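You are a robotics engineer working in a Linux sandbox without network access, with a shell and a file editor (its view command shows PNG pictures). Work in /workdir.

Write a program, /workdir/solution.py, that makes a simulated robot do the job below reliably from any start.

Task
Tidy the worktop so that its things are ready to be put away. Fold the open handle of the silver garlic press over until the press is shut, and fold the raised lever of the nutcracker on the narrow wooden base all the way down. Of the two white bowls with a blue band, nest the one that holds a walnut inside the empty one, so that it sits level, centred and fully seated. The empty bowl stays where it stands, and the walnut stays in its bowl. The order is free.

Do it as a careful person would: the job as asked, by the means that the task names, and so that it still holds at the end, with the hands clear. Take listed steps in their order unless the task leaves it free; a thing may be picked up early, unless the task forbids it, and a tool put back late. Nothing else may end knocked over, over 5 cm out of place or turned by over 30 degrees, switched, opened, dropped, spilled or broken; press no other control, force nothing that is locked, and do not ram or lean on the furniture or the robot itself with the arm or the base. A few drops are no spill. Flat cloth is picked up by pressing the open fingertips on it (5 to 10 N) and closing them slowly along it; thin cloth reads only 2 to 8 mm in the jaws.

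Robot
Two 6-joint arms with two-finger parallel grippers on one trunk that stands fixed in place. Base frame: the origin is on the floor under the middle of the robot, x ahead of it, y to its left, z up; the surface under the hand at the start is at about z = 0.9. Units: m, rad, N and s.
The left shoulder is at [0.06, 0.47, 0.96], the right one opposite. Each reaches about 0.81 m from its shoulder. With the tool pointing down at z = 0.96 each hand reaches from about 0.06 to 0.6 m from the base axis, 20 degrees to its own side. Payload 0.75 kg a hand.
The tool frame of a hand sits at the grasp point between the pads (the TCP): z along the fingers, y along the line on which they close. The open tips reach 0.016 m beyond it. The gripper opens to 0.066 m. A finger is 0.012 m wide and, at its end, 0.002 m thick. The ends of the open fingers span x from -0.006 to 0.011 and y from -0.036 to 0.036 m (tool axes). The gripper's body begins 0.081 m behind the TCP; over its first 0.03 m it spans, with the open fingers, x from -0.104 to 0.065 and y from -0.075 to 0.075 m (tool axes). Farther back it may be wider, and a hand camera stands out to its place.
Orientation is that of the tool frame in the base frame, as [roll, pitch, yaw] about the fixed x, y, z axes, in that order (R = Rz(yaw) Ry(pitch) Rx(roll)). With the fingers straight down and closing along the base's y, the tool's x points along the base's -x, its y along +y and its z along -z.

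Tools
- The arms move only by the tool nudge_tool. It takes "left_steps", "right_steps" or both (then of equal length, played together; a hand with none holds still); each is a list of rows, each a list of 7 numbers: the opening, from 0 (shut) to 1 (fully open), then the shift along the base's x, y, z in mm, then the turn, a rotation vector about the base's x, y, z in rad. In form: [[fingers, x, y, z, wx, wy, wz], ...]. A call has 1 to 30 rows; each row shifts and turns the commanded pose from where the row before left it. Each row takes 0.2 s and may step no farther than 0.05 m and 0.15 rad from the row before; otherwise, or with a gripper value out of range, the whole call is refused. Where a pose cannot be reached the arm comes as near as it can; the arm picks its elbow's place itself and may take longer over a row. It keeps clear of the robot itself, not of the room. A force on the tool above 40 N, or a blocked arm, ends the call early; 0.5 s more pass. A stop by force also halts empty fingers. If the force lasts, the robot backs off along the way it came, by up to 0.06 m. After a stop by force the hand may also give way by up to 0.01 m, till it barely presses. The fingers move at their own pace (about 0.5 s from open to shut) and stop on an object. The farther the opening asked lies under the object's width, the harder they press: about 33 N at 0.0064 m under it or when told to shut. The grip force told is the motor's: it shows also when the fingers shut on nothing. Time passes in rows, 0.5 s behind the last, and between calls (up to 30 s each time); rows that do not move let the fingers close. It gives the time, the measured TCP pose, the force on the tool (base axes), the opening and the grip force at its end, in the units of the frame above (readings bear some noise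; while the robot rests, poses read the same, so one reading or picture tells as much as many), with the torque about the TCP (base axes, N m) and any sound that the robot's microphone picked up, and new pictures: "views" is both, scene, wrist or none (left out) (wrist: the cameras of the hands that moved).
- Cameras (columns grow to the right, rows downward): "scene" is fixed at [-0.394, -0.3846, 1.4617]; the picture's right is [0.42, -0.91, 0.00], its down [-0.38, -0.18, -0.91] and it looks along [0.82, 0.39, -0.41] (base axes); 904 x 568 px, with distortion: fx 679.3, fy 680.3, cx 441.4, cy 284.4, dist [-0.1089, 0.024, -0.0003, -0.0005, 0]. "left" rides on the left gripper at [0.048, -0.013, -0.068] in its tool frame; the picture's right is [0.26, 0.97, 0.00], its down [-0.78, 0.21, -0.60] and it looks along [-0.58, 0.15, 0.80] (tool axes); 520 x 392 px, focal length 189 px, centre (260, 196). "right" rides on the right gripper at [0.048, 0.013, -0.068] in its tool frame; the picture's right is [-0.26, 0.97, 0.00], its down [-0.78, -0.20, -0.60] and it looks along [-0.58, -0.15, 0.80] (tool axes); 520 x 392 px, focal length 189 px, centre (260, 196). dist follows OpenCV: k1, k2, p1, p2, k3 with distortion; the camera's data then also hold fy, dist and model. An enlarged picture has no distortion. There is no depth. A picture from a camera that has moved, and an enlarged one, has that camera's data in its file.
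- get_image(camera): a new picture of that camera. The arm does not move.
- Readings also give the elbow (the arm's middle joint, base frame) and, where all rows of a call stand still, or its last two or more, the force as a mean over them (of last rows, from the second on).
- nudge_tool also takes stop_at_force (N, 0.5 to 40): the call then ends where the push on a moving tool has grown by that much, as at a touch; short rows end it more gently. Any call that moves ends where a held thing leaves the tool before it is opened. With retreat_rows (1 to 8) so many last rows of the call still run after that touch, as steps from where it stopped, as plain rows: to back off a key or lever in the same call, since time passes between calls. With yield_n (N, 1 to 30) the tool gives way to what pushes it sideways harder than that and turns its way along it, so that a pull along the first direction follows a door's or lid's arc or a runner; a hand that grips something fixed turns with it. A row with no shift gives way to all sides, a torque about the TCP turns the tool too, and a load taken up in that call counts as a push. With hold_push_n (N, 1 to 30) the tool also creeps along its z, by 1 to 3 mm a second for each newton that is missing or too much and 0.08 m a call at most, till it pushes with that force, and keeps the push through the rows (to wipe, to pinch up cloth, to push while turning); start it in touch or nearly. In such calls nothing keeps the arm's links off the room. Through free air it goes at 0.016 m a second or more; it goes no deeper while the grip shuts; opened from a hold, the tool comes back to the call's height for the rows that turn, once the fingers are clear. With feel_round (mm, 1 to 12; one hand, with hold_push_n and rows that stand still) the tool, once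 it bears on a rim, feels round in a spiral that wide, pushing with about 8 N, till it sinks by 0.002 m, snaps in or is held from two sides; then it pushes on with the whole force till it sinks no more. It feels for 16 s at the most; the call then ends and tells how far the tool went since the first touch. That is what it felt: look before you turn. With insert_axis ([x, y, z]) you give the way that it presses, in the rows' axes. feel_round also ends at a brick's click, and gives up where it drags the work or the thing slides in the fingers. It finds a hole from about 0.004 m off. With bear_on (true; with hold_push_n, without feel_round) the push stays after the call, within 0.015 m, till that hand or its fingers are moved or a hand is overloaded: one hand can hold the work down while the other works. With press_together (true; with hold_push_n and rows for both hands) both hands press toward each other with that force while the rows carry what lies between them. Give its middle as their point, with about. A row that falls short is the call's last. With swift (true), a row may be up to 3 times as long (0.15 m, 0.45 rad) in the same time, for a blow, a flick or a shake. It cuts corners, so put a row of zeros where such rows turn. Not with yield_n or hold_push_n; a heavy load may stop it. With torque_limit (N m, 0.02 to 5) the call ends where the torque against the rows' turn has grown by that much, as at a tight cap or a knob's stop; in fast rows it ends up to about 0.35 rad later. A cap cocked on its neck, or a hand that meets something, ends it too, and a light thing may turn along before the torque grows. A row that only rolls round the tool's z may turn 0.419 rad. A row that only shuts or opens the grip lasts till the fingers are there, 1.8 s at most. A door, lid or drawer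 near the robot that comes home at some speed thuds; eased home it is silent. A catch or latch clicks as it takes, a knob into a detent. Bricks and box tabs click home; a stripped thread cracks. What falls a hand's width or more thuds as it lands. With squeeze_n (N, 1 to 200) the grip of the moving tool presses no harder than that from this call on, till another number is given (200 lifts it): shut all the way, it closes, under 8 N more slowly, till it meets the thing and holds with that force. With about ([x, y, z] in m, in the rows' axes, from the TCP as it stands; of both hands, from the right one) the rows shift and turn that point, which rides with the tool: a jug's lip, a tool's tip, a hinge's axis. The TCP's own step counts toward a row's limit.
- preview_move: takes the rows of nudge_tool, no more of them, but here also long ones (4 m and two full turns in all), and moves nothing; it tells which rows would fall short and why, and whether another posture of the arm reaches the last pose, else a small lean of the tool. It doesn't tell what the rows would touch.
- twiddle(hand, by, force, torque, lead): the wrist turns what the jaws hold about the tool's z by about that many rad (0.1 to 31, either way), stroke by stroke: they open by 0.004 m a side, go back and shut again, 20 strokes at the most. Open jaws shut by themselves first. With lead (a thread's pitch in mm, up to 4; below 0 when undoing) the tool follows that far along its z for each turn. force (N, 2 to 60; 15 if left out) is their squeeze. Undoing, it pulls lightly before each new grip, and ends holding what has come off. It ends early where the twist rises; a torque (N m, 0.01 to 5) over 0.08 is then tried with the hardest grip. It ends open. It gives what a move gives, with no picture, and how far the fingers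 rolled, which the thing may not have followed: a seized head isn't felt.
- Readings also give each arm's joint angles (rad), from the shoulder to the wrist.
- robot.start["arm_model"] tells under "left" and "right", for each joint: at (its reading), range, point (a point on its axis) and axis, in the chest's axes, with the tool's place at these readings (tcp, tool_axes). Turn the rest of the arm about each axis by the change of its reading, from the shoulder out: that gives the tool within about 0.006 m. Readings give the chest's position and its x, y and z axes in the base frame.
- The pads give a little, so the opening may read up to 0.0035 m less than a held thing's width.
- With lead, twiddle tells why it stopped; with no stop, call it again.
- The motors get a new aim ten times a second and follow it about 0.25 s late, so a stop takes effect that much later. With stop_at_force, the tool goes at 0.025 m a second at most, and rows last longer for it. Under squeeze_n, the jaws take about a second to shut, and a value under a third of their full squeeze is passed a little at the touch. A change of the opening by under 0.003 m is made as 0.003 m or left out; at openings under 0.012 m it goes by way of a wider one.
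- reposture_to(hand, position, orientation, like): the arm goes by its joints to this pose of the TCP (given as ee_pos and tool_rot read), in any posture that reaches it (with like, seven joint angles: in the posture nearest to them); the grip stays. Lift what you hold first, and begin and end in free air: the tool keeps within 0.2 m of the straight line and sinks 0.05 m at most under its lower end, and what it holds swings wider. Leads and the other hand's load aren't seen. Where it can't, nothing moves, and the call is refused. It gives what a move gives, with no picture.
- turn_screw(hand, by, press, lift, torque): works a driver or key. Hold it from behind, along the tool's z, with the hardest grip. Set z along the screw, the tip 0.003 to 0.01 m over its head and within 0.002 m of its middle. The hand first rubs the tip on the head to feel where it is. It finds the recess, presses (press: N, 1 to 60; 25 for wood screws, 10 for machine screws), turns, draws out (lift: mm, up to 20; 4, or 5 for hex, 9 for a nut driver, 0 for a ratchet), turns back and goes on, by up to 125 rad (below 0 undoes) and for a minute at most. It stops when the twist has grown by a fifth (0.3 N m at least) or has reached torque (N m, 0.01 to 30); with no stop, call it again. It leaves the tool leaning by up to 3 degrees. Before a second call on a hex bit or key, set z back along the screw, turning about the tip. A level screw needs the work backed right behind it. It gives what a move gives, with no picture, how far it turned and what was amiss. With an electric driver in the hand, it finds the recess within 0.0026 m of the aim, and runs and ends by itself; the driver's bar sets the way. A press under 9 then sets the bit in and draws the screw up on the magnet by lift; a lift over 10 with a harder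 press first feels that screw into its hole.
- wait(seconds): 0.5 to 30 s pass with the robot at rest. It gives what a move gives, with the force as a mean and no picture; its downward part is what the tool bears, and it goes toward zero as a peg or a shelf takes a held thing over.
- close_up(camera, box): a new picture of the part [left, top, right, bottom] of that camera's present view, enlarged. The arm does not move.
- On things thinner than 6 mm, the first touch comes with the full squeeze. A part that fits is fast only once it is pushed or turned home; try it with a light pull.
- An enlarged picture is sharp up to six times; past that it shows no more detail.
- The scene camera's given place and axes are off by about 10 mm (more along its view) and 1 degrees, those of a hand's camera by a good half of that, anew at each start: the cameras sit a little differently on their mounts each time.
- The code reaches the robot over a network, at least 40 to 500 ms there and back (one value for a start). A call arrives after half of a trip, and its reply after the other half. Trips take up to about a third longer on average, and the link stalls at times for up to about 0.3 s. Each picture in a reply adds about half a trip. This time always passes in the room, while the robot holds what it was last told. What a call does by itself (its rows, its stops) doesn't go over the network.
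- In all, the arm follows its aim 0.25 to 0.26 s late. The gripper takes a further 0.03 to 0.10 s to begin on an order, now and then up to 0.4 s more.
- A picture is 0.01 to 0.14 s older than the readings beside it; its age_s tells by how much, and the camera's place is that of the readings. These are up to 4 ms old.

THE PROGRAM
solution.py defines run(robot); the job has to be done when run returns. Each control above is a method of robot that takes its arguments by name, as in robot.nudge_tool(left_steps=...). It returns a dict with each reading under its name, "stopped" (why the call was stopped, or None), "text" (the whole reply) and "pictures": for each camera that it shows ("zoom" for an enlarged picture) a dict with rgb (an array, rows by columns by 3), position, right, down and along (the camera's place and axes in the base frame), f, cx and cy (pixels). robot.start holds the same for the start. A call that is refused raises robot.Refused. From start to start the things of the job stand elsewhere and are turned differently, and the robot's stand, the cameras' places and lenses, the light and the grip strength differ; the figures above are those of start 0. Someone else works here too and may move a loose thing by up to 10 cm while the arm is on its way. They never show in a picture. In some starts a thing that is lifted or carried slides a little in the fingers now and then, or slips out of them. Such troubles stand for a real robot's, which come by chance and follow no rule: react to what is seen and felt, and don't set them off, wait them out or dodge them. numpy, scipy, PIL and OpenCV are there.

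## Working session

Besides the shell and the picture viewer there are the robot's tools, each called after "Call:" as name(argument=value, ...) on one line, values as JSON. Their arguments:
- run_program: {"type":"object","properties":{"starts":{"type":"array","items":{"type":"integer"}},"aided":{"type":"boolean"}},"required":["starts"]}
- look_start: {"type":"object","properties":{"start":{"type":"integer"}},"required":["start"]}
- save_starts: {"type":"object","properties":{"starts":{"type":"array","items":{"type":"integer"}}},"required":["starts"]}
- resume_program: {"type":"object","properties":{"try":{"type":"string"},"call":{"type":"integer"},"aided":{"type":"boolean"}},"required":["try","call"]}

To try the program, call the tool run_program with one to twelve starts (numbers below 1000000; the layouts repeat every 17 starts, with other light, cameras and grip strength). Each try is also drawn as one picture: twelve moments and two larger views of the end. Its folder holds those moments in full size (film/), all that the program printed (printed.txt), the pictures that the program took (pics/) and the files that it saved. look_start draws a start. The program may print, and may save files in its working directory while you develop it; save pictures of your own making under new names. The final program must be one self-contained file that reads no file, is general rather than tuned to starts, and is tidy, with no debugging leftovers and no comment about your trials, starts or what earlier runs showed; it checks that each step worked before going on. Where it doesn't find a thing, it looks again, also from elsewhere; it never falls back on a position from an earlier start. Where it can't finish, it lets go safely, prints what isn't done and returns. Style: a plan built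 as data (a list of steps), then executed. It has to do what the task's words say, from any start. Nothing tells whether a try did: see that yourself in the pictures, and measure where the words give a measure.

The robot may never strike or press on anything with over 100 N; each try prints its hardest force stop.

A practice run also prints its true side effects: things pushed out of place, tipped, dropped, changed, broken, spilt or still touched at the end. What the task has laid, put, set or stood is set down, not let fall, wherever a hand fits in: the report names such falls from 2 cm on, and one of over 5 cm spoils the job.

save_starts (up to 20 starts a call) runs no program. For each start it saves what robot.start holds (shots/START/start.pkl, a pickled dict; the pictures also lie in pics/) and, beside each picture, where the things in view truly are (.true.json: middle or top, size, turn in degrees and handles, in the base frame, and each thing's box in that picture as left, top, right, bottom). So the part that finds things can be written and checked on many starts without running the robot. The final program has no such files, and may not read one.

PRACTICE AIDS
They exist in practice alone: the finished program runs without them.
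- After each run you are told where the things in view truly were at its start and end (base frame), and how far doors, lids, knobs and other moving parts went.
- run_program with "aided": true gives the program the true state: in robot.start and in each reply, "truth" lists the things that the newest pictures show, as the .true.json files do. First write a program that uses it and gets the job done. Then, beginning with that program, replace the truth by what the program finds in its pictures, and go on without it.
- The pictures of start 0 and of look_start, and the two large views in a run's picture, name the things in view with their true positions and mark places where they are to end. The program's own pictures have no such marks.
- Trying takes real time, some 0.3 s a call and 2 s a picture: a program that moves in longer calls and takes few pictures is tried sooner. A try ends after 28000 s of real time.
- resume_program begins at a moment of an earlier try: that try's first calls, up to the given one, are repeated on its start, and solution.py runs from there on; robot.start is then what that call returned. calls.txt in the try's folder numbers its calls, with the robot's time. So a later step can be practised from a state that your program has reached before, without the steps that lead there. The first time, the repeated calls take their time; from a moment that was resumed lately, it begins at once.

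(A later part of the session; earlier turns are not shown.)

View /workdir/runs/031_start208/film.png

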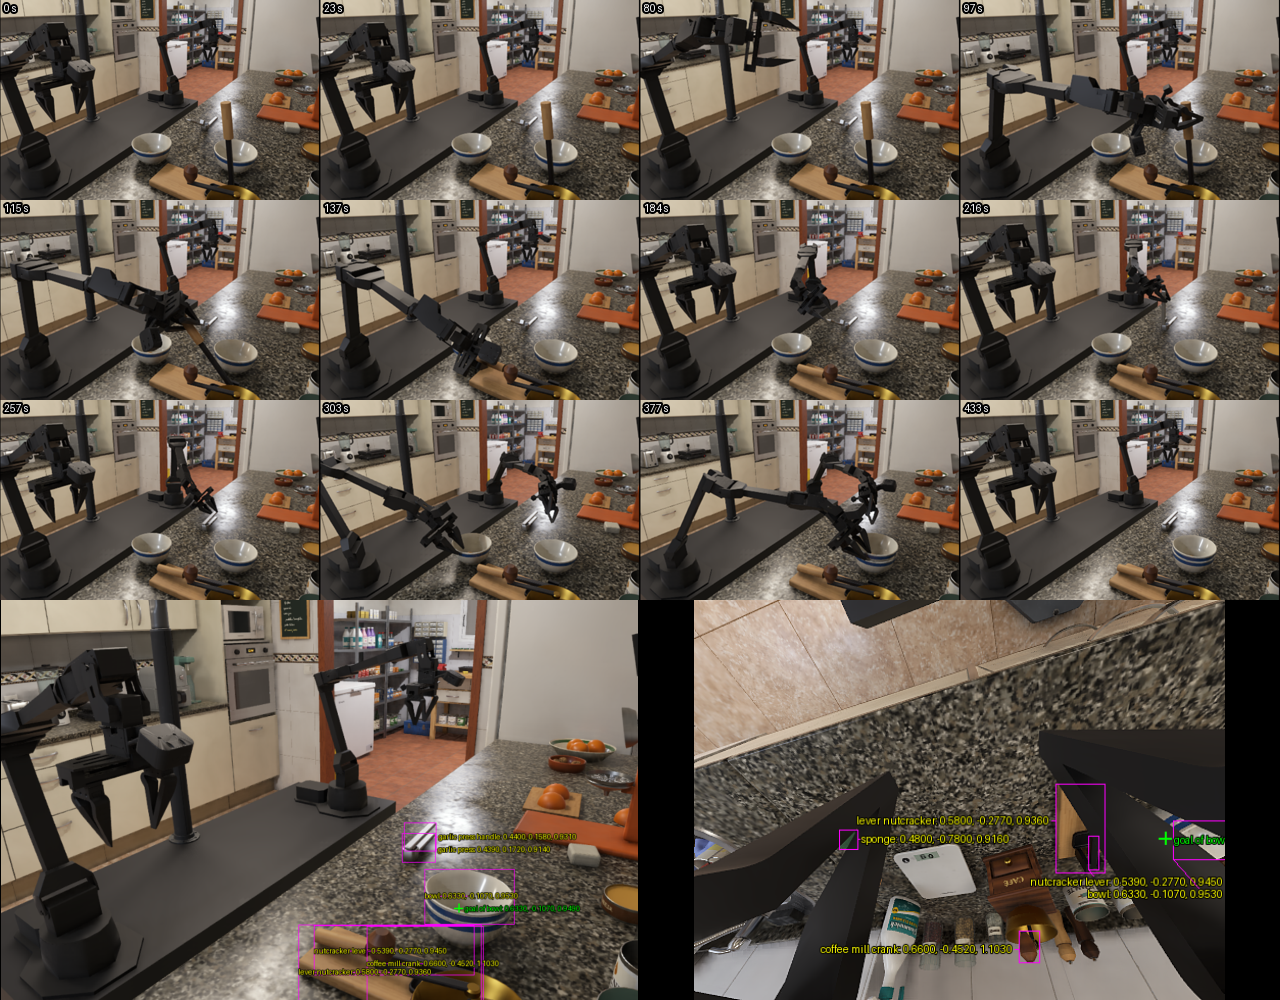

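Call:
run_program(starts=[213,214,215,216,217,218,219,220])

```text
start 213: the program ran to its end; ended at 368 s after 207 calls; force stops 0; side effects: none; picture: runs/032_start213/film.png
truly, at the start (base frame, m): garlic press handle middle [0.372, 0.134, 0.966], turned to 150.0 degrees (shut 0.0, open 150.0); nutcracker lever middle [0.59, -0.17, 1.105], turned to -79.9 degrees (shut -80.0, open 7.0); bowl middle [0.309, -0.105, 0.935], turned -90.0 degrees; coffee mill crank middle [0.61, -0.402, 1.103], turned to 0.0 degrees (shut 0.0, open 360.0); garlic press middle [0.372, 0.279, 0.914], turned -90.0 degrees; sponge middle [0.43, -0.73, 0.916]; kitchen scale tare button middle [0.564, -0.645, 0.919], slid to -0.0 (shut 0.0, open 0.002); coffee mill middle [0.68, -0.39, 0.99], turned -80.0 degrees; coffee mill drawer middle [0.67, -0.392, 0.929], slid to 0.0 (shut 0.0, open 0.075); lever nutcracker middle [0.512, -0.17, 0.936], turned -90.0 degrees; kitchen scale middle [0.65, -0.59, 0.909], turned -90.0 degrees
truly, at the end (base frame, m): garlic press handle middle [0.373, 0.266, 0.931], turned to -0.0 degrees (shut 0.0, open 150.0); nutcracker lever middle [0.471, -0.17, 0.945], turned to 7.0 degrees (shut -80.0, open 7.0); bowl middle [0.647, 0.067, 0.953], turned -99.0 degrees; coffee mill crank middle [0.61, -0.402, 1.103], turned to 0.0 degrees (shut 0.0, open 360.0); garlic press middle [0.373, 0.279, 0.914], turned -91.0 degrees; sponge middle [0.43, -0.73, 0.916]; kitchen scale tare button middle [0.564, -0.645, 0.919], slid to -0.0 (shut 0.0, open 0.002); coffee mill middle [0.68, -0.39, 0.99], turned -80.0 degrees; coffee mill drawer middle [0.67, -0.392, 0.929], slid to 0.0 (shut 0.0, open 0.075); lever nutcracker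 middle [0.512, -0.17, 0.936], turned -90.0 degrees; kitchen scale middle [0.65, -0.59, 0.909], turned -90.0 degrees
truly, parts that move: garlic press handle turns from 0 (shut) to 150 (open) degrees: 150 at the start, -0 to 150 on the way, -0 at the end; nutcracker lever turns from -80 (shut) to 7 (open) degrees: -79.9 at the start, -79.9 to 7 on the way, 7 at the end; coffee mill crank turns from 0 (shut) to 360 (open) degrees: 0 at the start, 0 to 0 on the way, 0 at the end; kitchen scale tare button slides from 0 (shut) to 2 (open) mm: -0 at the start, -0 to -0 on the way, -0 at the end; coffee mill drawer slides from 0 (shut) to 75 (open) mm: 0 at the start, 0 to 0 on the way, 0 at the end; top linen drawer slides from 0 (shut) to 400 (open) mm: 0 at the start, 0 to 0 on the way, 0 at the end; pepper mill top turns from 0 (shut) to 360 (open) degrees: -0 at the start, -0 to -0 on the way, -0 at the end

start 214: the program ran to its end; ended at 338 s after 164 calls; force stops 0; side effects: none; picture: runs/032_start214/film.png
truly, at the start (base frame, m): garlic press handle middle [0.49, -0.006, 0.966], turned to 150.0 degrees (shut 0.0, open 150.0); nutcracker lever middle [0.708, -0.31, 1.105], turned to -79.9 degrees (shut -80.0, open 7.0); bowl middle [0.427, -0.245, 0.935], turned -90.0 degrees; walnut middle [0.426, -0.256, 0.918], turned -91.0 degrees; coffee mill crank middle [0.71, -0.502, 1.103], turned to 0.0 degrees (shut 0.0, open 360.0); lever nutcracker middle [0.63, -0.31, 0.936], turned -90.0 degrees
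truly, at the end (base frame, m): garlic press handle middle [0.487, 0.125, 0.931], turned to -0.0 degrees (shut 0.0, open 150.0); nutcracker lever middle [0.589, -0.31, 0.945], turned to 7.0 degrees (shut -80.0, open 7.0); bowl middle [0.57, -0.052, 0.954], turned -90.0 degrees; coffee mill crank middle [0.71, -0.502, 1.103], turned to 0.0 degrees (shut 0.0, open 360.0); lever nutcracker middle [0.63, -0.31, 0.936], turned -90.0 degrees
truly, parts that move: garlic press handle turns from 0 (shut) to 150 (open) degrees: 150 at the start, -0 to 150 on the way, -0 at the end; nutcracker lever turns from -80 (shut) to 7 (open) degrees: -79.9 at the start, -79.9 to 7 on the way, 7 at the end; coffee mill crank turns from 0 (shut) to 360 (open) degrees: 0 at the start, 0 to 0 on the way, 0 at the end; top linen drawer slides from 0 (shut) to 400 (open) mm: 0 at the start, 0 to 0 on the way, 0 at the end; coffee mill drawer slides from 0 (shut) to 75 (open) mm: 0 at the start, 0 to 0 on the way, 0 at the end; kitchen scale tare button slides from 0 (shut) to 2 (open) mm: -0 at the start, -0 to -0 on the way, -0 at the end; pepper mill top turns from 0 (shut) to 360 (open) degrees: -0 at the start, -0 to -0 on the way, -0 at the end; salt mill top turns from 0 (shut) to 360 (open) degrees: -0 at the start, -0 to -0 on the way, -0 at the end

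start 215: the program ran to its end; ended at 474 s after 219 calls; force stops 0; side effects: none; picture: runs/032_start215/film.png
truly, at the start (base frame, m): garlic press handle middle [0.39, -0.007, 0.966], turned to 150.0 degrees (shut 0.0, open 150.0); nutcracker lever middle [0.608, -0.311, 1.105], turned to -79.9 degrees (shut -80.0, open 7.0); bowl middle [0.327, -0.246, 0.935], turned -90.0 degrees; coffee mill crank middle [0.61, -0.502, 1.103], turned to 0.0 degrees (shut 0.0, open 360.0); walnut middle [0.326, -0.257, 0.918], turned -91.0 degrees; lever nutcracker middle [0.53, -0.311, 0.936], turned -90.0 degrees; orange half middle [0.615, 0.581, 0.931], turned -50.0 degrees; coffee mill middle [0.68, -0.49, 0.99], turned -80.0 degrees; small beech board middle [0.615, 0.629, 0.906], turned -87.0 degrees; garlic press middle [0.39, 0.138, 0.914], turned -90.0 degrees; coffee mill drawer middle [0.67, -0.492, 0.929], slid to 0.0 (shut 0.0, open 0.075); orange half middle [0.615, 0.677, 0.931], turned -90.0 degrees
truly, at the end (base frame, m): garlic press handle middle [0.39, 0.124, 0.931], turned to -0.0 degrees (shut 0.0, open 150.0); nutcracker lever middle [0.489, -0.311, 0.945], turned to 7.0 degrees (shut -80.0, open 7.0); bowl middle [0.616, -0.095, 0.953], turned -70.0 degrees; coffee mill crank middle [0.61, -0.502, 1.103], turned to 0.0 degrees (shut 0.0, open 360.0); lever nutcracker middle [0.53, -0.311, 0.936], turned -90.0 degrees; coffee mill middle [0.68, -0.49, 0.99], turned -80.0 degrees; coffee mill drawer middle [0.67, -0.492, 0.929], slid to 0.0 (shut 0.0, open 0.075); garlic press middle [0.39, 0.138, 0.914], turned -89.0 degrees; kitchen scale tare button middle [0.564, -0.745, 0.919], slid to -0.0 (shut 0.0, open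 0.002)
truly, parts that move: garlic press handle turns from 0 (shut) to 150 (open) degrees: 150 at the start, -0 to 150 on the way, -0 at the end; nutcracker lever turns from -80 (shut) to 7 (open) degrees: -79.9 at the start, -79.9 to 7 on the way, 7 at the end; coffee mill crank turns from 0 (shut) to 360 (open) degrees: 0 at the start, 0 to 0 on the way, 0 at the end; coffee mill drawer slides from 0 (shut) to 75 (open) mm: 0 at the start, 0 to 0 on the way, 0 at the end; kitchen scale tare button slides from 0 (shut) to 2 (open) mm: -0 at the start, -0 to -0 on the way, -0 at the end; pepper mill top turns from 0 (shut) to 360 (open) degrees: -0 at the start, -0 to -0 on the way, -0 at the end

start 216: the program ran to its end; ended at 475 s after 249 calls; force stops 0; side effects: none; picture: runs/032_start216/film.png
truly, at the start (base frame, m): garlic press handle middle [0.39, 0.086, 0.966], turned to 150.0 degrees (shut 0.0, open 150.0); nutcracker lever middle [0.608, -0.218, 1.105], turned to -79.9 degrees (shut -80.0, open 7.0); bowl middle [0.327, -0.153, 0.935], turned -90.0 degrees; coffee mill crank middle [0.61, -0.402, 1.103], turned to 0.0 degrees (shut 0.0, open 360.0); garlic press middle [0.39, 0.231, 0.914], turned -90.0 degrees; sponge middle [0.43, -0.73, 0.916]; walnut middle [0.326, -0.164, 0.918], turned -91.0 degrees; kitchen scale tare button middle [0.564, -0.645, 0.919], slid to -0.0 (shut 0.0, open 0.002); lever nutcracker middle [0.53, -0.218, 0.936], turned -90.0 degrees; coffee mill middle [0.68, -0.39, 0.99], turned -80.0 degrees; coffee mill drawer middle [0.67, -0.392, 0.929], slid to 0.0 (shut 0.0, open 0.075); orange half middle [0.615, 0.674, 0.931], turned -50.0 degrees; kitchen scale middle [0.65, -0.59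, 0.909], turned -90.0 degrees
truly, at the end (base frame, m): garlic press handle middle [0.39, 0.217, 0.931], turned to -0.0 degrees (shut 0.0, open 150.0); nutcracker lever middle [0.489, -0.218, 0.945], turned to 7.0 degrees (shut -80.0, open 7.0); bowl middle [0.567, 0.13, 0.953], turned -74.0 degrees; coffee mill crank middle [0.61, -0.402, 1.103], turned to 0.0 degrees (shut 0.0, open 360.0); garlic press middle [0.389, 0.231, 0.914], turned -89.0 degrees; sponge middle [0.43, -0.73, 0.916]; kitchen scale tare button middle [0.564, -0.645, 0.919], slid to -0.0 (shut 0.0, open 0.002); lever nutcracker middle [0.53, -0.218, 0.936], turned -90.0 degrees; coffee mill middle [0.68, -0.39, 0.99], turned -80.0 degrees; coffee mill drawer middle [0.67, -0.392, 0.929], slid to 0.0 (shut 0.0, open 0.075); kitchen scale middle [0.65, -0.59, 0.909], turned -90.0 degrees
truly, parts that move: garlic press handle turns from 0 (shut) to 150 (open) degrees: 150 at the start, -0 to 150 on the way, -0 at the end; nutcracker lever turns from -80 (shut) to 7 (open) degrees: -79.9 at the start, -79.9 to 7 on the way, 7 at the end; coffee mill crank turns from 0 (shut) to 360 (open) degrees: 0 at the start, 0 to 0 on the way, 0 at the end; kitchen scale tare button slides from 0 (shut) to 2 (open) mm: -0 at the start, -0 to -0 on the way, -0 at the end; coffee mill drawer slides from 0 (shut) to 75 (open) mm: 0 at the start, 0 to 0 on the way, 0 at the end; top linen drawer slides from 0 (shut) to 400 (open) mm: 0 at the start, 0 to 0 on the way, 0 at the end; pepper mill top turns from 0 (shut) to 360 (open) degrees: -0 at the start, -0 to -0 on the way, -0 at the end
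Setback in nesting the bowls: the bowl does not show where the hand should hold it
Setback in nesting the bowls: stopped in row 13 (left hand): the held thing left the tool; the commanded pose is now the measured one

start 217: the program ran to its end; ended at 366 s after 191 calls; force stops 0; side effects: none; picture: runs/032_start217/film.png
truly, at the start (base frame, m): garlic press handle middle [0.39, 0.075, 0.966], turned to 150.0 degrees (shut 0.0, open 150.0); nutcracker lever middle [0.608, -0.229, 1.105], turned to -79.9 degrees (shut -80.0, open 7.0); bowl middle [0.327, -0.164, 0.935], turned -90.0 degrees; coffee mill crank middle [0.61, -0.402, 1.103], turned to 0.0 degrees (shut 0.0, open 360.0); garlic press middle [0.39, 0.22, 0.914], turned -90.0 degrees; sponge middle [0.43, -0.73, 0.916]; walnut middle [0.326, -0.175, 0.918], turned -91.0 degrees; kitchen scale tare button middle [0.564, -0.645, 0.919], slid to -0.0 (shut 0.0, open 0.002); lever nutcracker middle [0.53, -0.229, 0.936], turned -90.0 degrees; orange half middle [0.615, 0.663, 0.931], turned -50.0 degrees; coffee mill middle [0.68, -0.39, 0.99], turned -80.0 degrees; coffee mill drawer middle [0.67, -0.392, 0.929], slid to 0.0 (shut 0.0, open 0.075); kitchen scale middle [0.65, -0.59, 0.909], turned -90.0 degrees
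truly, at the end (base frame, m): garlic press handle middle [0.39, 0.206, 0.931], turned to -0.0 degrees (shut 0.0, open 150.0); nutcracker lever middle [0.489, -0.229, 0.945], turned to 7.0 degrees (shut -80.0, open 7.0); bowl middle [0.525, 0.013, 0.953], turned -74.0 degrees; coffee mill crank middle [0.61, -0.402, 1.103], turned to 0.0 degrees (shut 0.0, open 360.0); garlic press middle [0.39, 0.22, 0.914], turned -90.0 degrees; sponge middle [0.43, -0.73, 0.916]; kitchen scale tare button middle [0.564, -0.645, 0.919], slid to -0.0 (shut 0.0, open 0.002); lever nutcracker middle [0.53, -0.229, 0.936], turned -90.0 degrees; coffee mill middle [0.68, -0.39, 0.99], turned -80.0 degrees; coffee mill drawer middle [0.67, -0.392, 0.929], slid to 0.0 (shut 0.0, open 0.075); kitchen scale middle [0.65, -0.59, 0.909], turned -90.0 degrees
truly, parts that move: garlic press handle turns from 0 (shut) to 150 (open) degrees: 150 at the start, -0 to 150 on the way, -0 at the end; nutcracker lever turns from -80 (shut) to 7 (open) degrees: -79.9 at the start, -79.9 to 7 on the way, 7 at the end; coffee mill crank turns from 0 (shut) to 360 (open) degrees: 0 at the start, 0 to 0 on the way, 0 at the end; kitchen scale tare button slides from 0 (shut) to 2 (open) mm: -0 at the start, -0 to -0 on the way, -0 at the end; coffee mill drawer slides from 0 (shut) to 75 (open) mm: 0 at the start, 0 to 0 on the way, 0 at the end; pepper mill top turns from 0 (shut) to 360 (open) degrees: -0 at the start, -0 to -0 on the way, -0 at the end

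start 218: the program ran to its end; ended at 351 s after 171 calls; force stops 0; side effects: none; picture: runs/032_start218/film.png
truly, at the start (base frame, m): garlic press handle middle [0.421, 0.084, 0.966], turned to 150.0 degrees (shut 0.0, open 150.0); nutcracker lever middle [0.639, -0.22, 1.105], turned to -79.9 degrees (shut -80.0, open 7.0); bowl middle [0.358, -0.155, 0.935], turned -90.0 degrees; coffee mill crank middle [0.66, -0.452, 1.103], turned to 0.0 degrees (shut 0.0, open 360.0); garlic press middle [0.421, 0.229, 0.914], turned -90.0 degrees; walnut middle [0.357, -0.166, 0.918], turned -91.0 degrees; sponge middle [0.48, -0.78, 0.916]; lever nutcracker middle [0.561, -0.22, 0.936], turned -90.0 degrees
truly, at the end (base frame, m): garlic press handle middle [0.421, 0.216, 0.931], turned to -0.0 degrees (shut 0.0, open 150.0); nutcracker lever middle [0.52, -0.22, 0.945], turned to 7.0 degrees (shut -80.0, open 7.0); bowl middle [0.609, 0.146, 0.953], turned -71.0 degrees; coffee mill crank middle [0.66, -0.452, 1.103], turned to 0.0 degrees (shut 0.0, open 360.0); garlic press middle [0.421, 0.229, 0.914], turned -90.0 degrees; sponge middle [0.48, -0.78, 0.916]; lever nutcracker middle [0.561, -0.22, 0.936], turned -90.0 degrees
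truly, parts that move: garlic press handle turns from 0 (shut) to 150 (open) degrees: 150 at the start, 0 to 150 on the way, -0 at the end; nutcracker lever turns from -80 (shut) to 7 (open) degrees: -79.9 at the start, -79.9 to 7 on the way, 7 at the end; coffee mill crank turns from 0 (shut) to 360 (open) degrees: 0 at the start, 0 to 0 on the way, 0 at the end; top linen drawer slides from 0 (shut) to 400 (open) mm: 0 at the start, 0 to 0 on the way, 0 at the end; coffee mill drawer slides from 0 (shut) to 75 (open) mm: 0 at the start, 0 to 0 on the way, 0 at the end; pepper mill top turns from 0 (shut) to 360 (open) degrees: -0 at the start, -0 to -0 on the way, -0 at the end; citrus press lever turns from -75 (shut) to 8 (open) degrees: -74.9 at the start, -74.9 to -74.9 on the way, -74.9 at the end

start 219: the program ran to its end; ended at 388 s after 172 calls; force stops 0; side effects: none; picture: runs/032_start219/film.png
truly, at the start (base frame, m): garlic press handle middle [0.44, 0.084, 0.966], turned to 150.0 degrees (shut 0.0, open 150.0); nutcracker lever middle [0.658, -0.22, 1.105], turned to -79.9 degrees (shut -80.0, open 7.0); bowl middle [0.377, -0.155, 0.935], turned -90.0 degrees; coffee mill crank middle [0.66, -0.402, 1.103], turned to 0.0 degrees (shut 0.0, open 360.0); garlic press middle [0.44, 0.229, 0.914], turned -90.0 degrees; sponge middle [0.48, -0.73, 0.916]; walnut middle [0.376, -0.166, 0.918], turned -91.0 degrees
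truly, at the end (base frame, m): garlic press handle middle [0.441, 0.216, 0.931], turned to -0.0 degrees (shut 0.0, open 150.0); nutcracker lever middle [0.539, -0.22, 0.945], turned to 7.0 degrees (shut -80.0, open 7.0); bowl middle [0.569, 0.029, 0.953], turned -96.0 degrees; coffee mill crank middle [0.66, -0.402, 1.103], turned to 0.0 degrees (shut 0.0, open 360.0); garlic press middle [0.441, 0.229, 0.914], turned -90.0 degrees; sponge middle [0.48, -0.73, 0.916]
truly, parts that move: garlic press handle turns from 0 (shut) to 150 (open) degrees: 150 at the start, -0 to 150 on the way, -0 at the end; nutcracker lever turns from -80 (shut) to 7 (open) degrees: -79.9 at the start, -79.9 to 7 on the way, 7 at the end; coffee mill crank turns from 0 (shut) to 360 (open) degrees: 0 at the start, 0 to 0 on the way, 0 at the end; top linen drawer slides from 0 (shut) to 400 (open) mm: 0 at the start, 0 to 0 on the way, 0 at the end; coffee mill drawer slides from 0 (shut) to 75 (open) mm: 0 at the start, 0 to 0 on the way, 0 at the end; pepper mill top turns from 0 (shut) to 360 (open) degrees: -0 at the start, -0 to -0 on the way, -0 at the end; salt mill top turns from 0 (shut) to 360 (open) degrees: -0 at the start, -0 to -0 on the way, -0 at the end

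start 220: the program ran to its end; ended at 348 s after 175 calls; force stops 0; side effects: none; picture: runs/032_start220/film.png
truly, at the start (base frame, m): garlic press handle middle [0.39, 0.135, 0.966], turned to 150.0 degrees (shut 0.0, open 150.0); nutcracker lever middle [0.608, -0.169, 1.105], turned to -79.9 degrees (shut -80.0, open 7.0); bowl middle [0.327, -0.104, 0.935], turned -90.0 degrees; garlic press middle [0.39, 0.28, 0.914], turned -90.0 degrees; coffee mill crank middle [0.61, -0.352, 1.103], turned to 0.0 degrees (shut 0.0, open 360.0); sponge middle [0.43, -0.68, 0.916]; kitchen scale tare button middle [0.564, -0.595, 0.919], slid to -0.0 (shut 0.0, open 0.002); washing-up liquid bottle flip cap middle [0.629, -0.74, 1.107], turned to -0.0 degrees (shut 0.0, open 140.0); kitchen scale middle [0.65, -0.54, 0.909], turned -90.0 degrees; coffee mill middle [0.68, -0.34, 0.99], turned -80.0 degrees
truly, at the end (base frame, m): garlic press handle middle [0.389, 0.266, 0.931], turned to -0.0 degrees (shut 0.0, open 150.0); nutcracker lever middle [0.489, -0.169, 0.945], turned to 7.0 degrees (shut -80.0, open 7.0); bowl middle [0.686, 0.094, 0.953], turned -94.0 degrees; coffee mill crank middle [0.61, -0.352, 1.103], turned to 0.0 degrees (shut 0.0, open 360.0); garlic press middle [0.389, 0.28, 0.914], turned -89.0 degrees; sponge middle [0.43, -0.68, 0.916]; kitchen scale tare button middle [0.564, -0.595, 0.919], slid to -0.0 (shut 0.0, open 0.002); washing-up liquid bottle flip cap middle [0.629, -0.74, 1.107], turned to -0.0 degrees (shut 0.0, open 140.0); kitchen scale middle [0.65, -0.54, 0.909], turned -90.0 degrees; coffee mill middle [0.68, -0.34, 0.99], turned -80.0 degrees
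truly, parts that move: garlic press handle turns from 0 (shut) to 150 (open) degrees: 150 at the start, -0 to 150 on the way, -0 at the end; nutcracker lever turns from -80 (shut) to 7 (open) degrees: -79.9 at the start, -79.9 to 7 on the way, 7 at the end; coffee mill crank turns from 0 (shut) to 360 (open) degrees: 0 at the start, 0 to 0 on the way, 0 at the end; kitchen scale tare button slides from 0 (shut) to 2 (open) mm: -0 at the start, -0 to -0 on the way, -0 at the end; washing-up liquid bottle flip cap turns from 0 (shut) to 140 (open) degrees: -0 at the start, -0 to -0 on the way, -0 at the end; top linen drawer slides from 0 (shut) to 400 (open) mm: 0 at the start, 0 to 0 on the way, 0 at the end; coffee mill drawer slides from 0 (shut) to 75 (open) mm: 0 at the start, 0 to 0 on the way, 0 at the end; pepper mill top turns from 0 (shut) to 360 (open) degrees: -0 at the start, -0 to -0 on the way, -0 at the end
```

```bash
cd /workdir && ls runs/031_start208 runs/031_start208/film | head -40; python3 -c "
from PIL import Image
im=Image.open('runs/031_start208/film.png').crop((380,830,640,960)).resize((1300,650),Image.LANCZOS); im.save('/tmp/end208.png')"
```

```text
runs/031_start208:
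calls.txt
film
film.png
pics
printed.txt
solution.py

runs/031_start208/film:
00_0s.png
01_23s.png
02_80s.png
03_97s.png
04_115s.png
05_137s.png
06_184s.png
07_216s.png
08_257s.png
09_303s.png
10_377s.png
11_433s.png
```

View /tmp/end208.png

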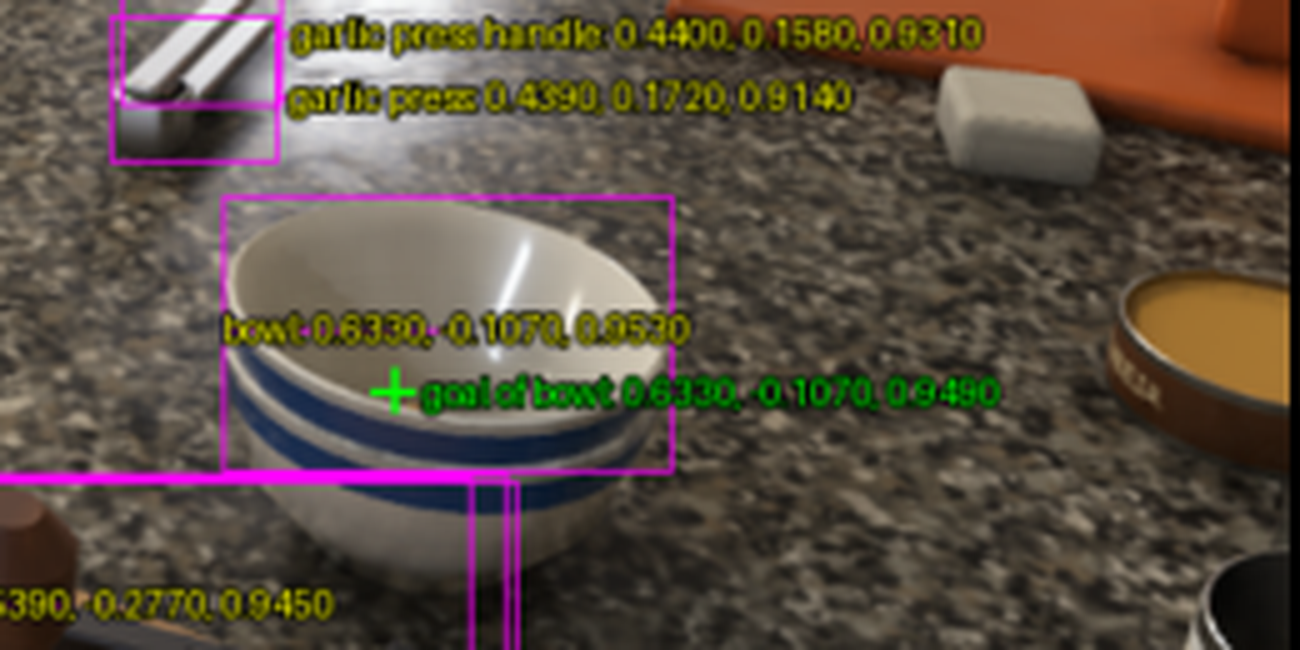

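```bash
cd /workdir; cmp solution.py dev/sol.py && echo same; cat runs/032_start216/printed.txt; ls runs | sed 's/_start.*//' | uniq -c | tr '\n' ' '; echo; grep -rhoE "rise [0-9.]+ share [0-9.]+" runs/*/printed.txt | awk '$4>0.8{printf "%d\n",$2+0.5}' | sort -n | uniq -c; ls dev; grep -n -i -E "held|stopped|left the" runs/032_start216/calls.txt | head
```

```text
same
Setback in nesting the bowls: the bowl does not show where the hand should hold it
Setback in nesting the bowls: stopped in row 13 (left hand): the held thing left the tool; the commanded pose is now the measured one
      1 002       1 003       1 004       1 005       1 006       1 007       2 008       8 009       2 010       2 011       2 012       1 013       3 014       1 015       1 016       2 017       4 018       3 019       8 020       6 021       6 022       6 023       4 024       4 025       4 027       4 028       9 031       8 032 
__pycache__
bench.py
bench2.py
bench3.py
bench4.py
build.py
c1.py
c2.py
collect.py
d1.py
d10.py
d11.py
d12.py
d13.py
d14.py
d15.py
d16.py
d17.py
d18.py
d19.py
d2.py
d3.py
d4.py
d5.py
d6.py
d7.py
d8.py
d9.py
driver.py
driver_drop.py
driver_fault.py
ds.py
f1.py
f2.py
f3.py
f4.py
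f5.py
f6.py
g1.py
lag.py
lib.py
mont.py
mount.py
moved.py
moved2.py
moved3.py
old2_p4.py
old_p4.py
ov.py
p1_core.py
p2_see.py
p3_move.py
p4_job.py
plans.py
sfm.pkl
sol.py
sol_v1.py
states.pkl
sum.py
sv1.py
sv2.py
sv3.py
sv4.py
t1.py
t2.py
t3.py
t4.py
t5.py
t6.py
t7.py
t8.py
t9.py
tr.py
```

View /workdir/runs/032_start216/film.png

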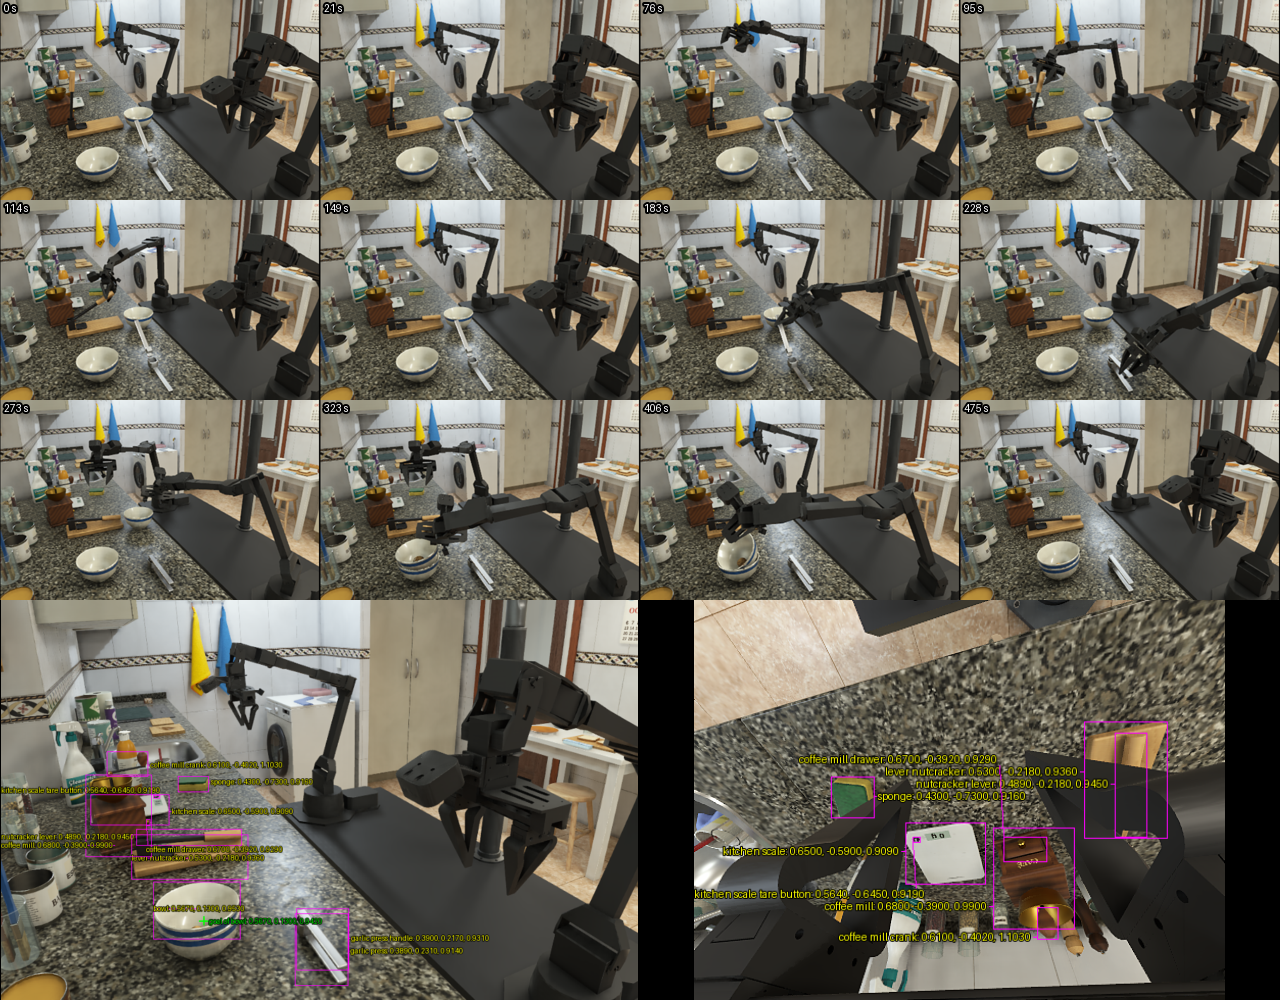

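```bash
cd /workdir && ls runs/032_start216/pics | tail -32 | tr '\n' ' '; echo; sed -n '150,250p' runs/032_start216/calls.txt | cut -c1-150 | awk 'NR%1==0' | head -110; ls runs/023_start154; grep -rhoE "rise [0-9.]+ share [0-9.]+" runs/ --include='*.txt' --include='*.log' | awk '$4>0.8{printf "%d\n",$2+0.5}' | sort -n | uniq -c
```

```text
198_right.json 198_right.png 209_left.json 209_left.png 216_right.json 216_right.png 217_left.json 217_left.png 221_left.json 221_left.png 237_left.json 237_left.png 243_right.json 243_right.png 244_left.json 244_left.png 248_left.json 248_left.png 256_right.json 256_right.png 258_right.json 258_right.png 260_right.json 260_right.png 262_right.json 262_right.png 264_right.json 264_right.png 274_right.json 274_right.png 284_left.json 284_left.png 
150 306.0 s get_image
151 307.5 s nudge_tool
152 307.6 s get_image
153 308.9 s nudge_tool
154 309.9 s nudge_tool
155 311.0 s nudge_tool
156 312.1 s nudge_tool
157 313.1 s nudge_tool
158 314.2 s nudge_tool
159 315.2 s nudge_tool
160 316.3 s nudge_tool
161 316.4 s get_image
162 317.9 s nudge_tool
163 319.1 s nudge_tool
164 320.2 s nudge_tool
165 321.7 s nudge_tool
166 323.1 s nudge_tool
167 325.2 s nudge_tool
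168 325.4 s get_image
169 330.5 s nudge_tool
170 332.1 s nudge_tool
171 334.9 s nudge_tool
172 336.0 s nudge_tool
173 337.5 s nudge_tool
174 338.9 s nudge_tool
175 340.6 s nudge_tool
176 341.9 s nudge_tool
177 345.0 s nudge_tool
178 345.1 s get_image
179 351.8 s nudge_tool
180 353.1 s nudge_tool
181 354.5 s nudge_tool
182 361.2 s nudge_tool
183 362.7 s nudge_tool
184 362.8 s get_image
185 363.5 s get_image
186 365.0 s nudge_tool
187 366.5 s nudge_tool
188 368.0 s nudge_tool
189 368.1 s get_image
190 369.8 s nudge_tool
191 371.2 s nudge_tool
192 372.3 s nudge_tool
193 373.5 s nudge_tool
194 375.0 s nudge_tool
195 378.6 s nudge_tool
196 379.7 s nudge_tool
197 381.1 s nudge_tool
198 382.6 s nudge_tool
199 384.2 s nudge_tool
200 391.0 s nudge_tool
201 392.5 s nudge_tool
202 393.8 s nudge_tool
203 397.9 s nudge_tool
204 398.0 s get_image
205 405.9 s nudge_tool
206 407.1 s nudge_tool
207 413.8 s nudge_tool
208 415.3 s nudge_tool
209 415.5 s get_image
210 416.1 s get_image
211 417.7 s nudge_tool
212 419.5 s nudge_tool
213 421.0 s nudge_tool
214 421.1 s get_image
215 422.7 s nudge_tool
216 424.0 s nudge_tool
217 425.1 s nudge_tool
218 426.3 s nudge_tool
219 427.8 s nudge_tool
220 433.1 s nudge_tool
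221 433.2 s get_image
222 434.9 s nudge_tool
223 435.1 s get_image
224 436.7 s nudge_tool
225 436.8 s get_image
226 438.5 s nudge_tool
227 438.7 s get_image
228 440.2 s nudge_tool
229 440.3 s get_image
230 441.6 s nudge_tool
231 442.7 s nudge_tool
232 443.7 s nudge_tool
233 444.8 s nudge_tool
234 445.9 s nudge_tool
235 446.9 s nudge_tool
236 448.0 s nudge_tool
237 449.0 s nudge_tool
238 450.1 s nudge_tool
239 450.2 s get_image
240 451.3 s nudge_tool
241 452.9 s nudge_tool
242 454.4 s nudge_tool
243 456.1 s nudge_tool
244 462.8 s nudge_tool
245 464.2 s nudge_tool
246 465.5 s nudge_tool
247 469.0 s nudge_tool
248 469.2 s get_image
249 474.6 s nudge_tool
calls.txt
dump.pkl
film
film.png
log.txt
pics
printed.txt
rec.pkl
solution.py
     43 18
     27 19
      7 20
      2 21
      2 22
      4 23
      1 24
      4 25
      4 26
      7 27
     10 28
      4 29
      2 30
      1 33
      1 37
```

```bash
cd /workdir && python3 - <<'E'
import glob
from PIL import Image, ImageDraw
ds=sorted(glob.glob('runs/03[12]_start*'))
W,H=312,235
m=Image.new('RGB',(W*6,H*3))
for i,d in enumerate(ds):
    p=sorted(glob.glob(d+'/pics/*.png')+glob.glob(d+'/pics/*.jpg'))[-1]
    im=Image.open(p).convert('RGB').resize((W,H),Image.LANCZOS)
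    ImageDraw.Draw(im).text((4,4),d[-3:],fill=(255,255,0))
    m.paste(im,(i%6*W,i//6*H))
m.save('/tmp/last17.png')
E
```

```text
(no output)
```

View /tmp/last17.png

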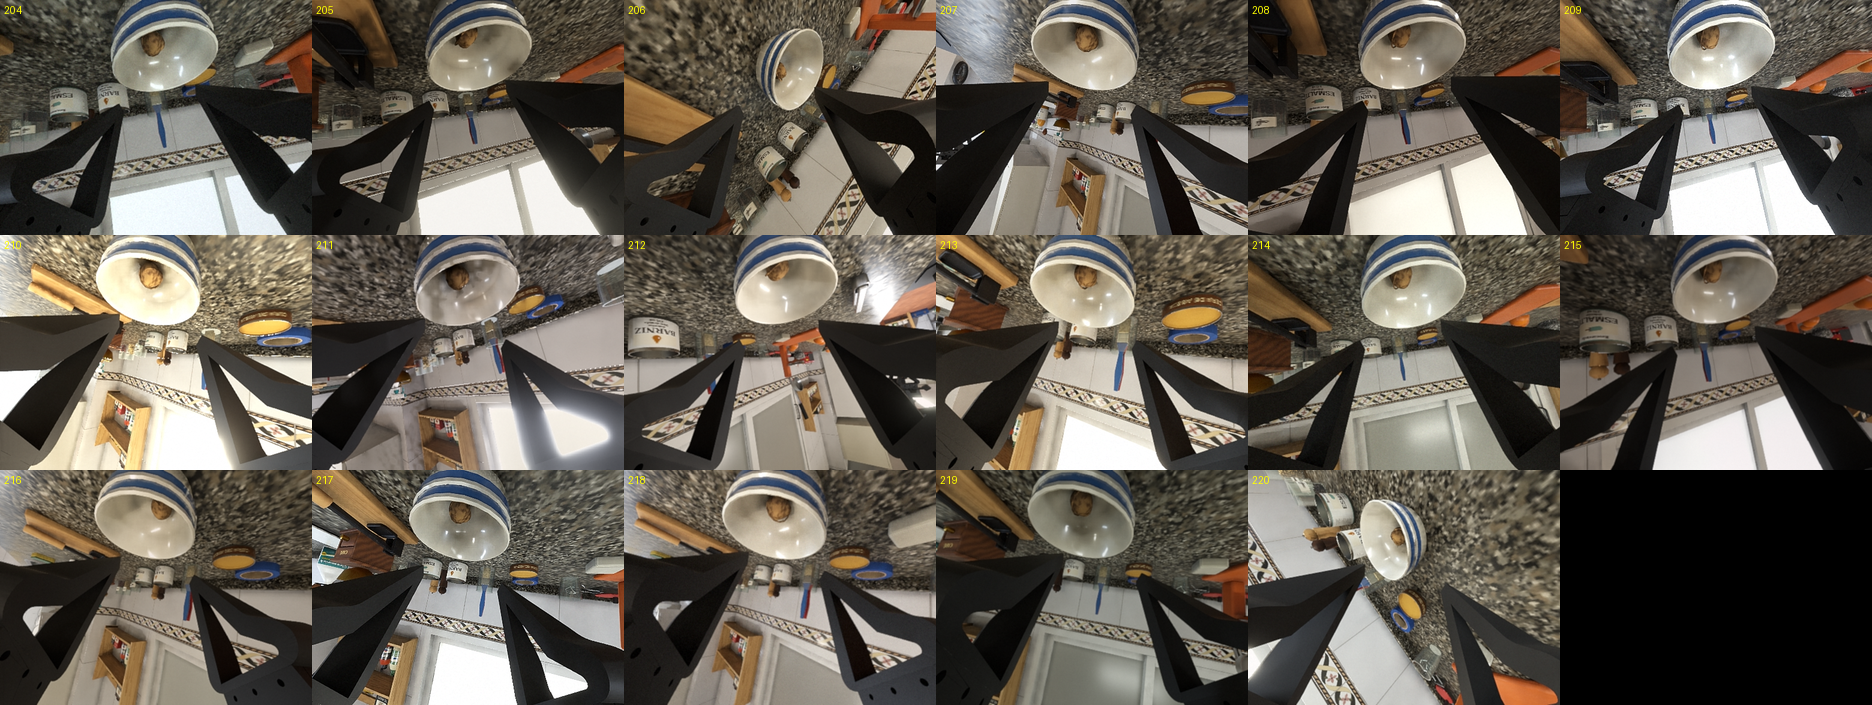

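```bash
cd /workdir && python3 - <<'E'
import glob
from PIL import Image, ImageDraw
ps=sorted(glob.glob('runs/032_start216/pics/*.png'))[-21:-5]
W,H=420,317
m=Image.new('RGB',(W*4,H*4))
for i,p in enumerate(ps):
    im=Image.open(p).convert('RGB').resize((W,H),Image.LANCZOS)
    ImageDraw.Draw(im).text((4,4),p.split('/')[-1],fill=(255,255,0))
    m.paste(im,(i%4*W,i//4*H))
m.save('/tmp/s216.png')
E
```

```text
(no output)
```

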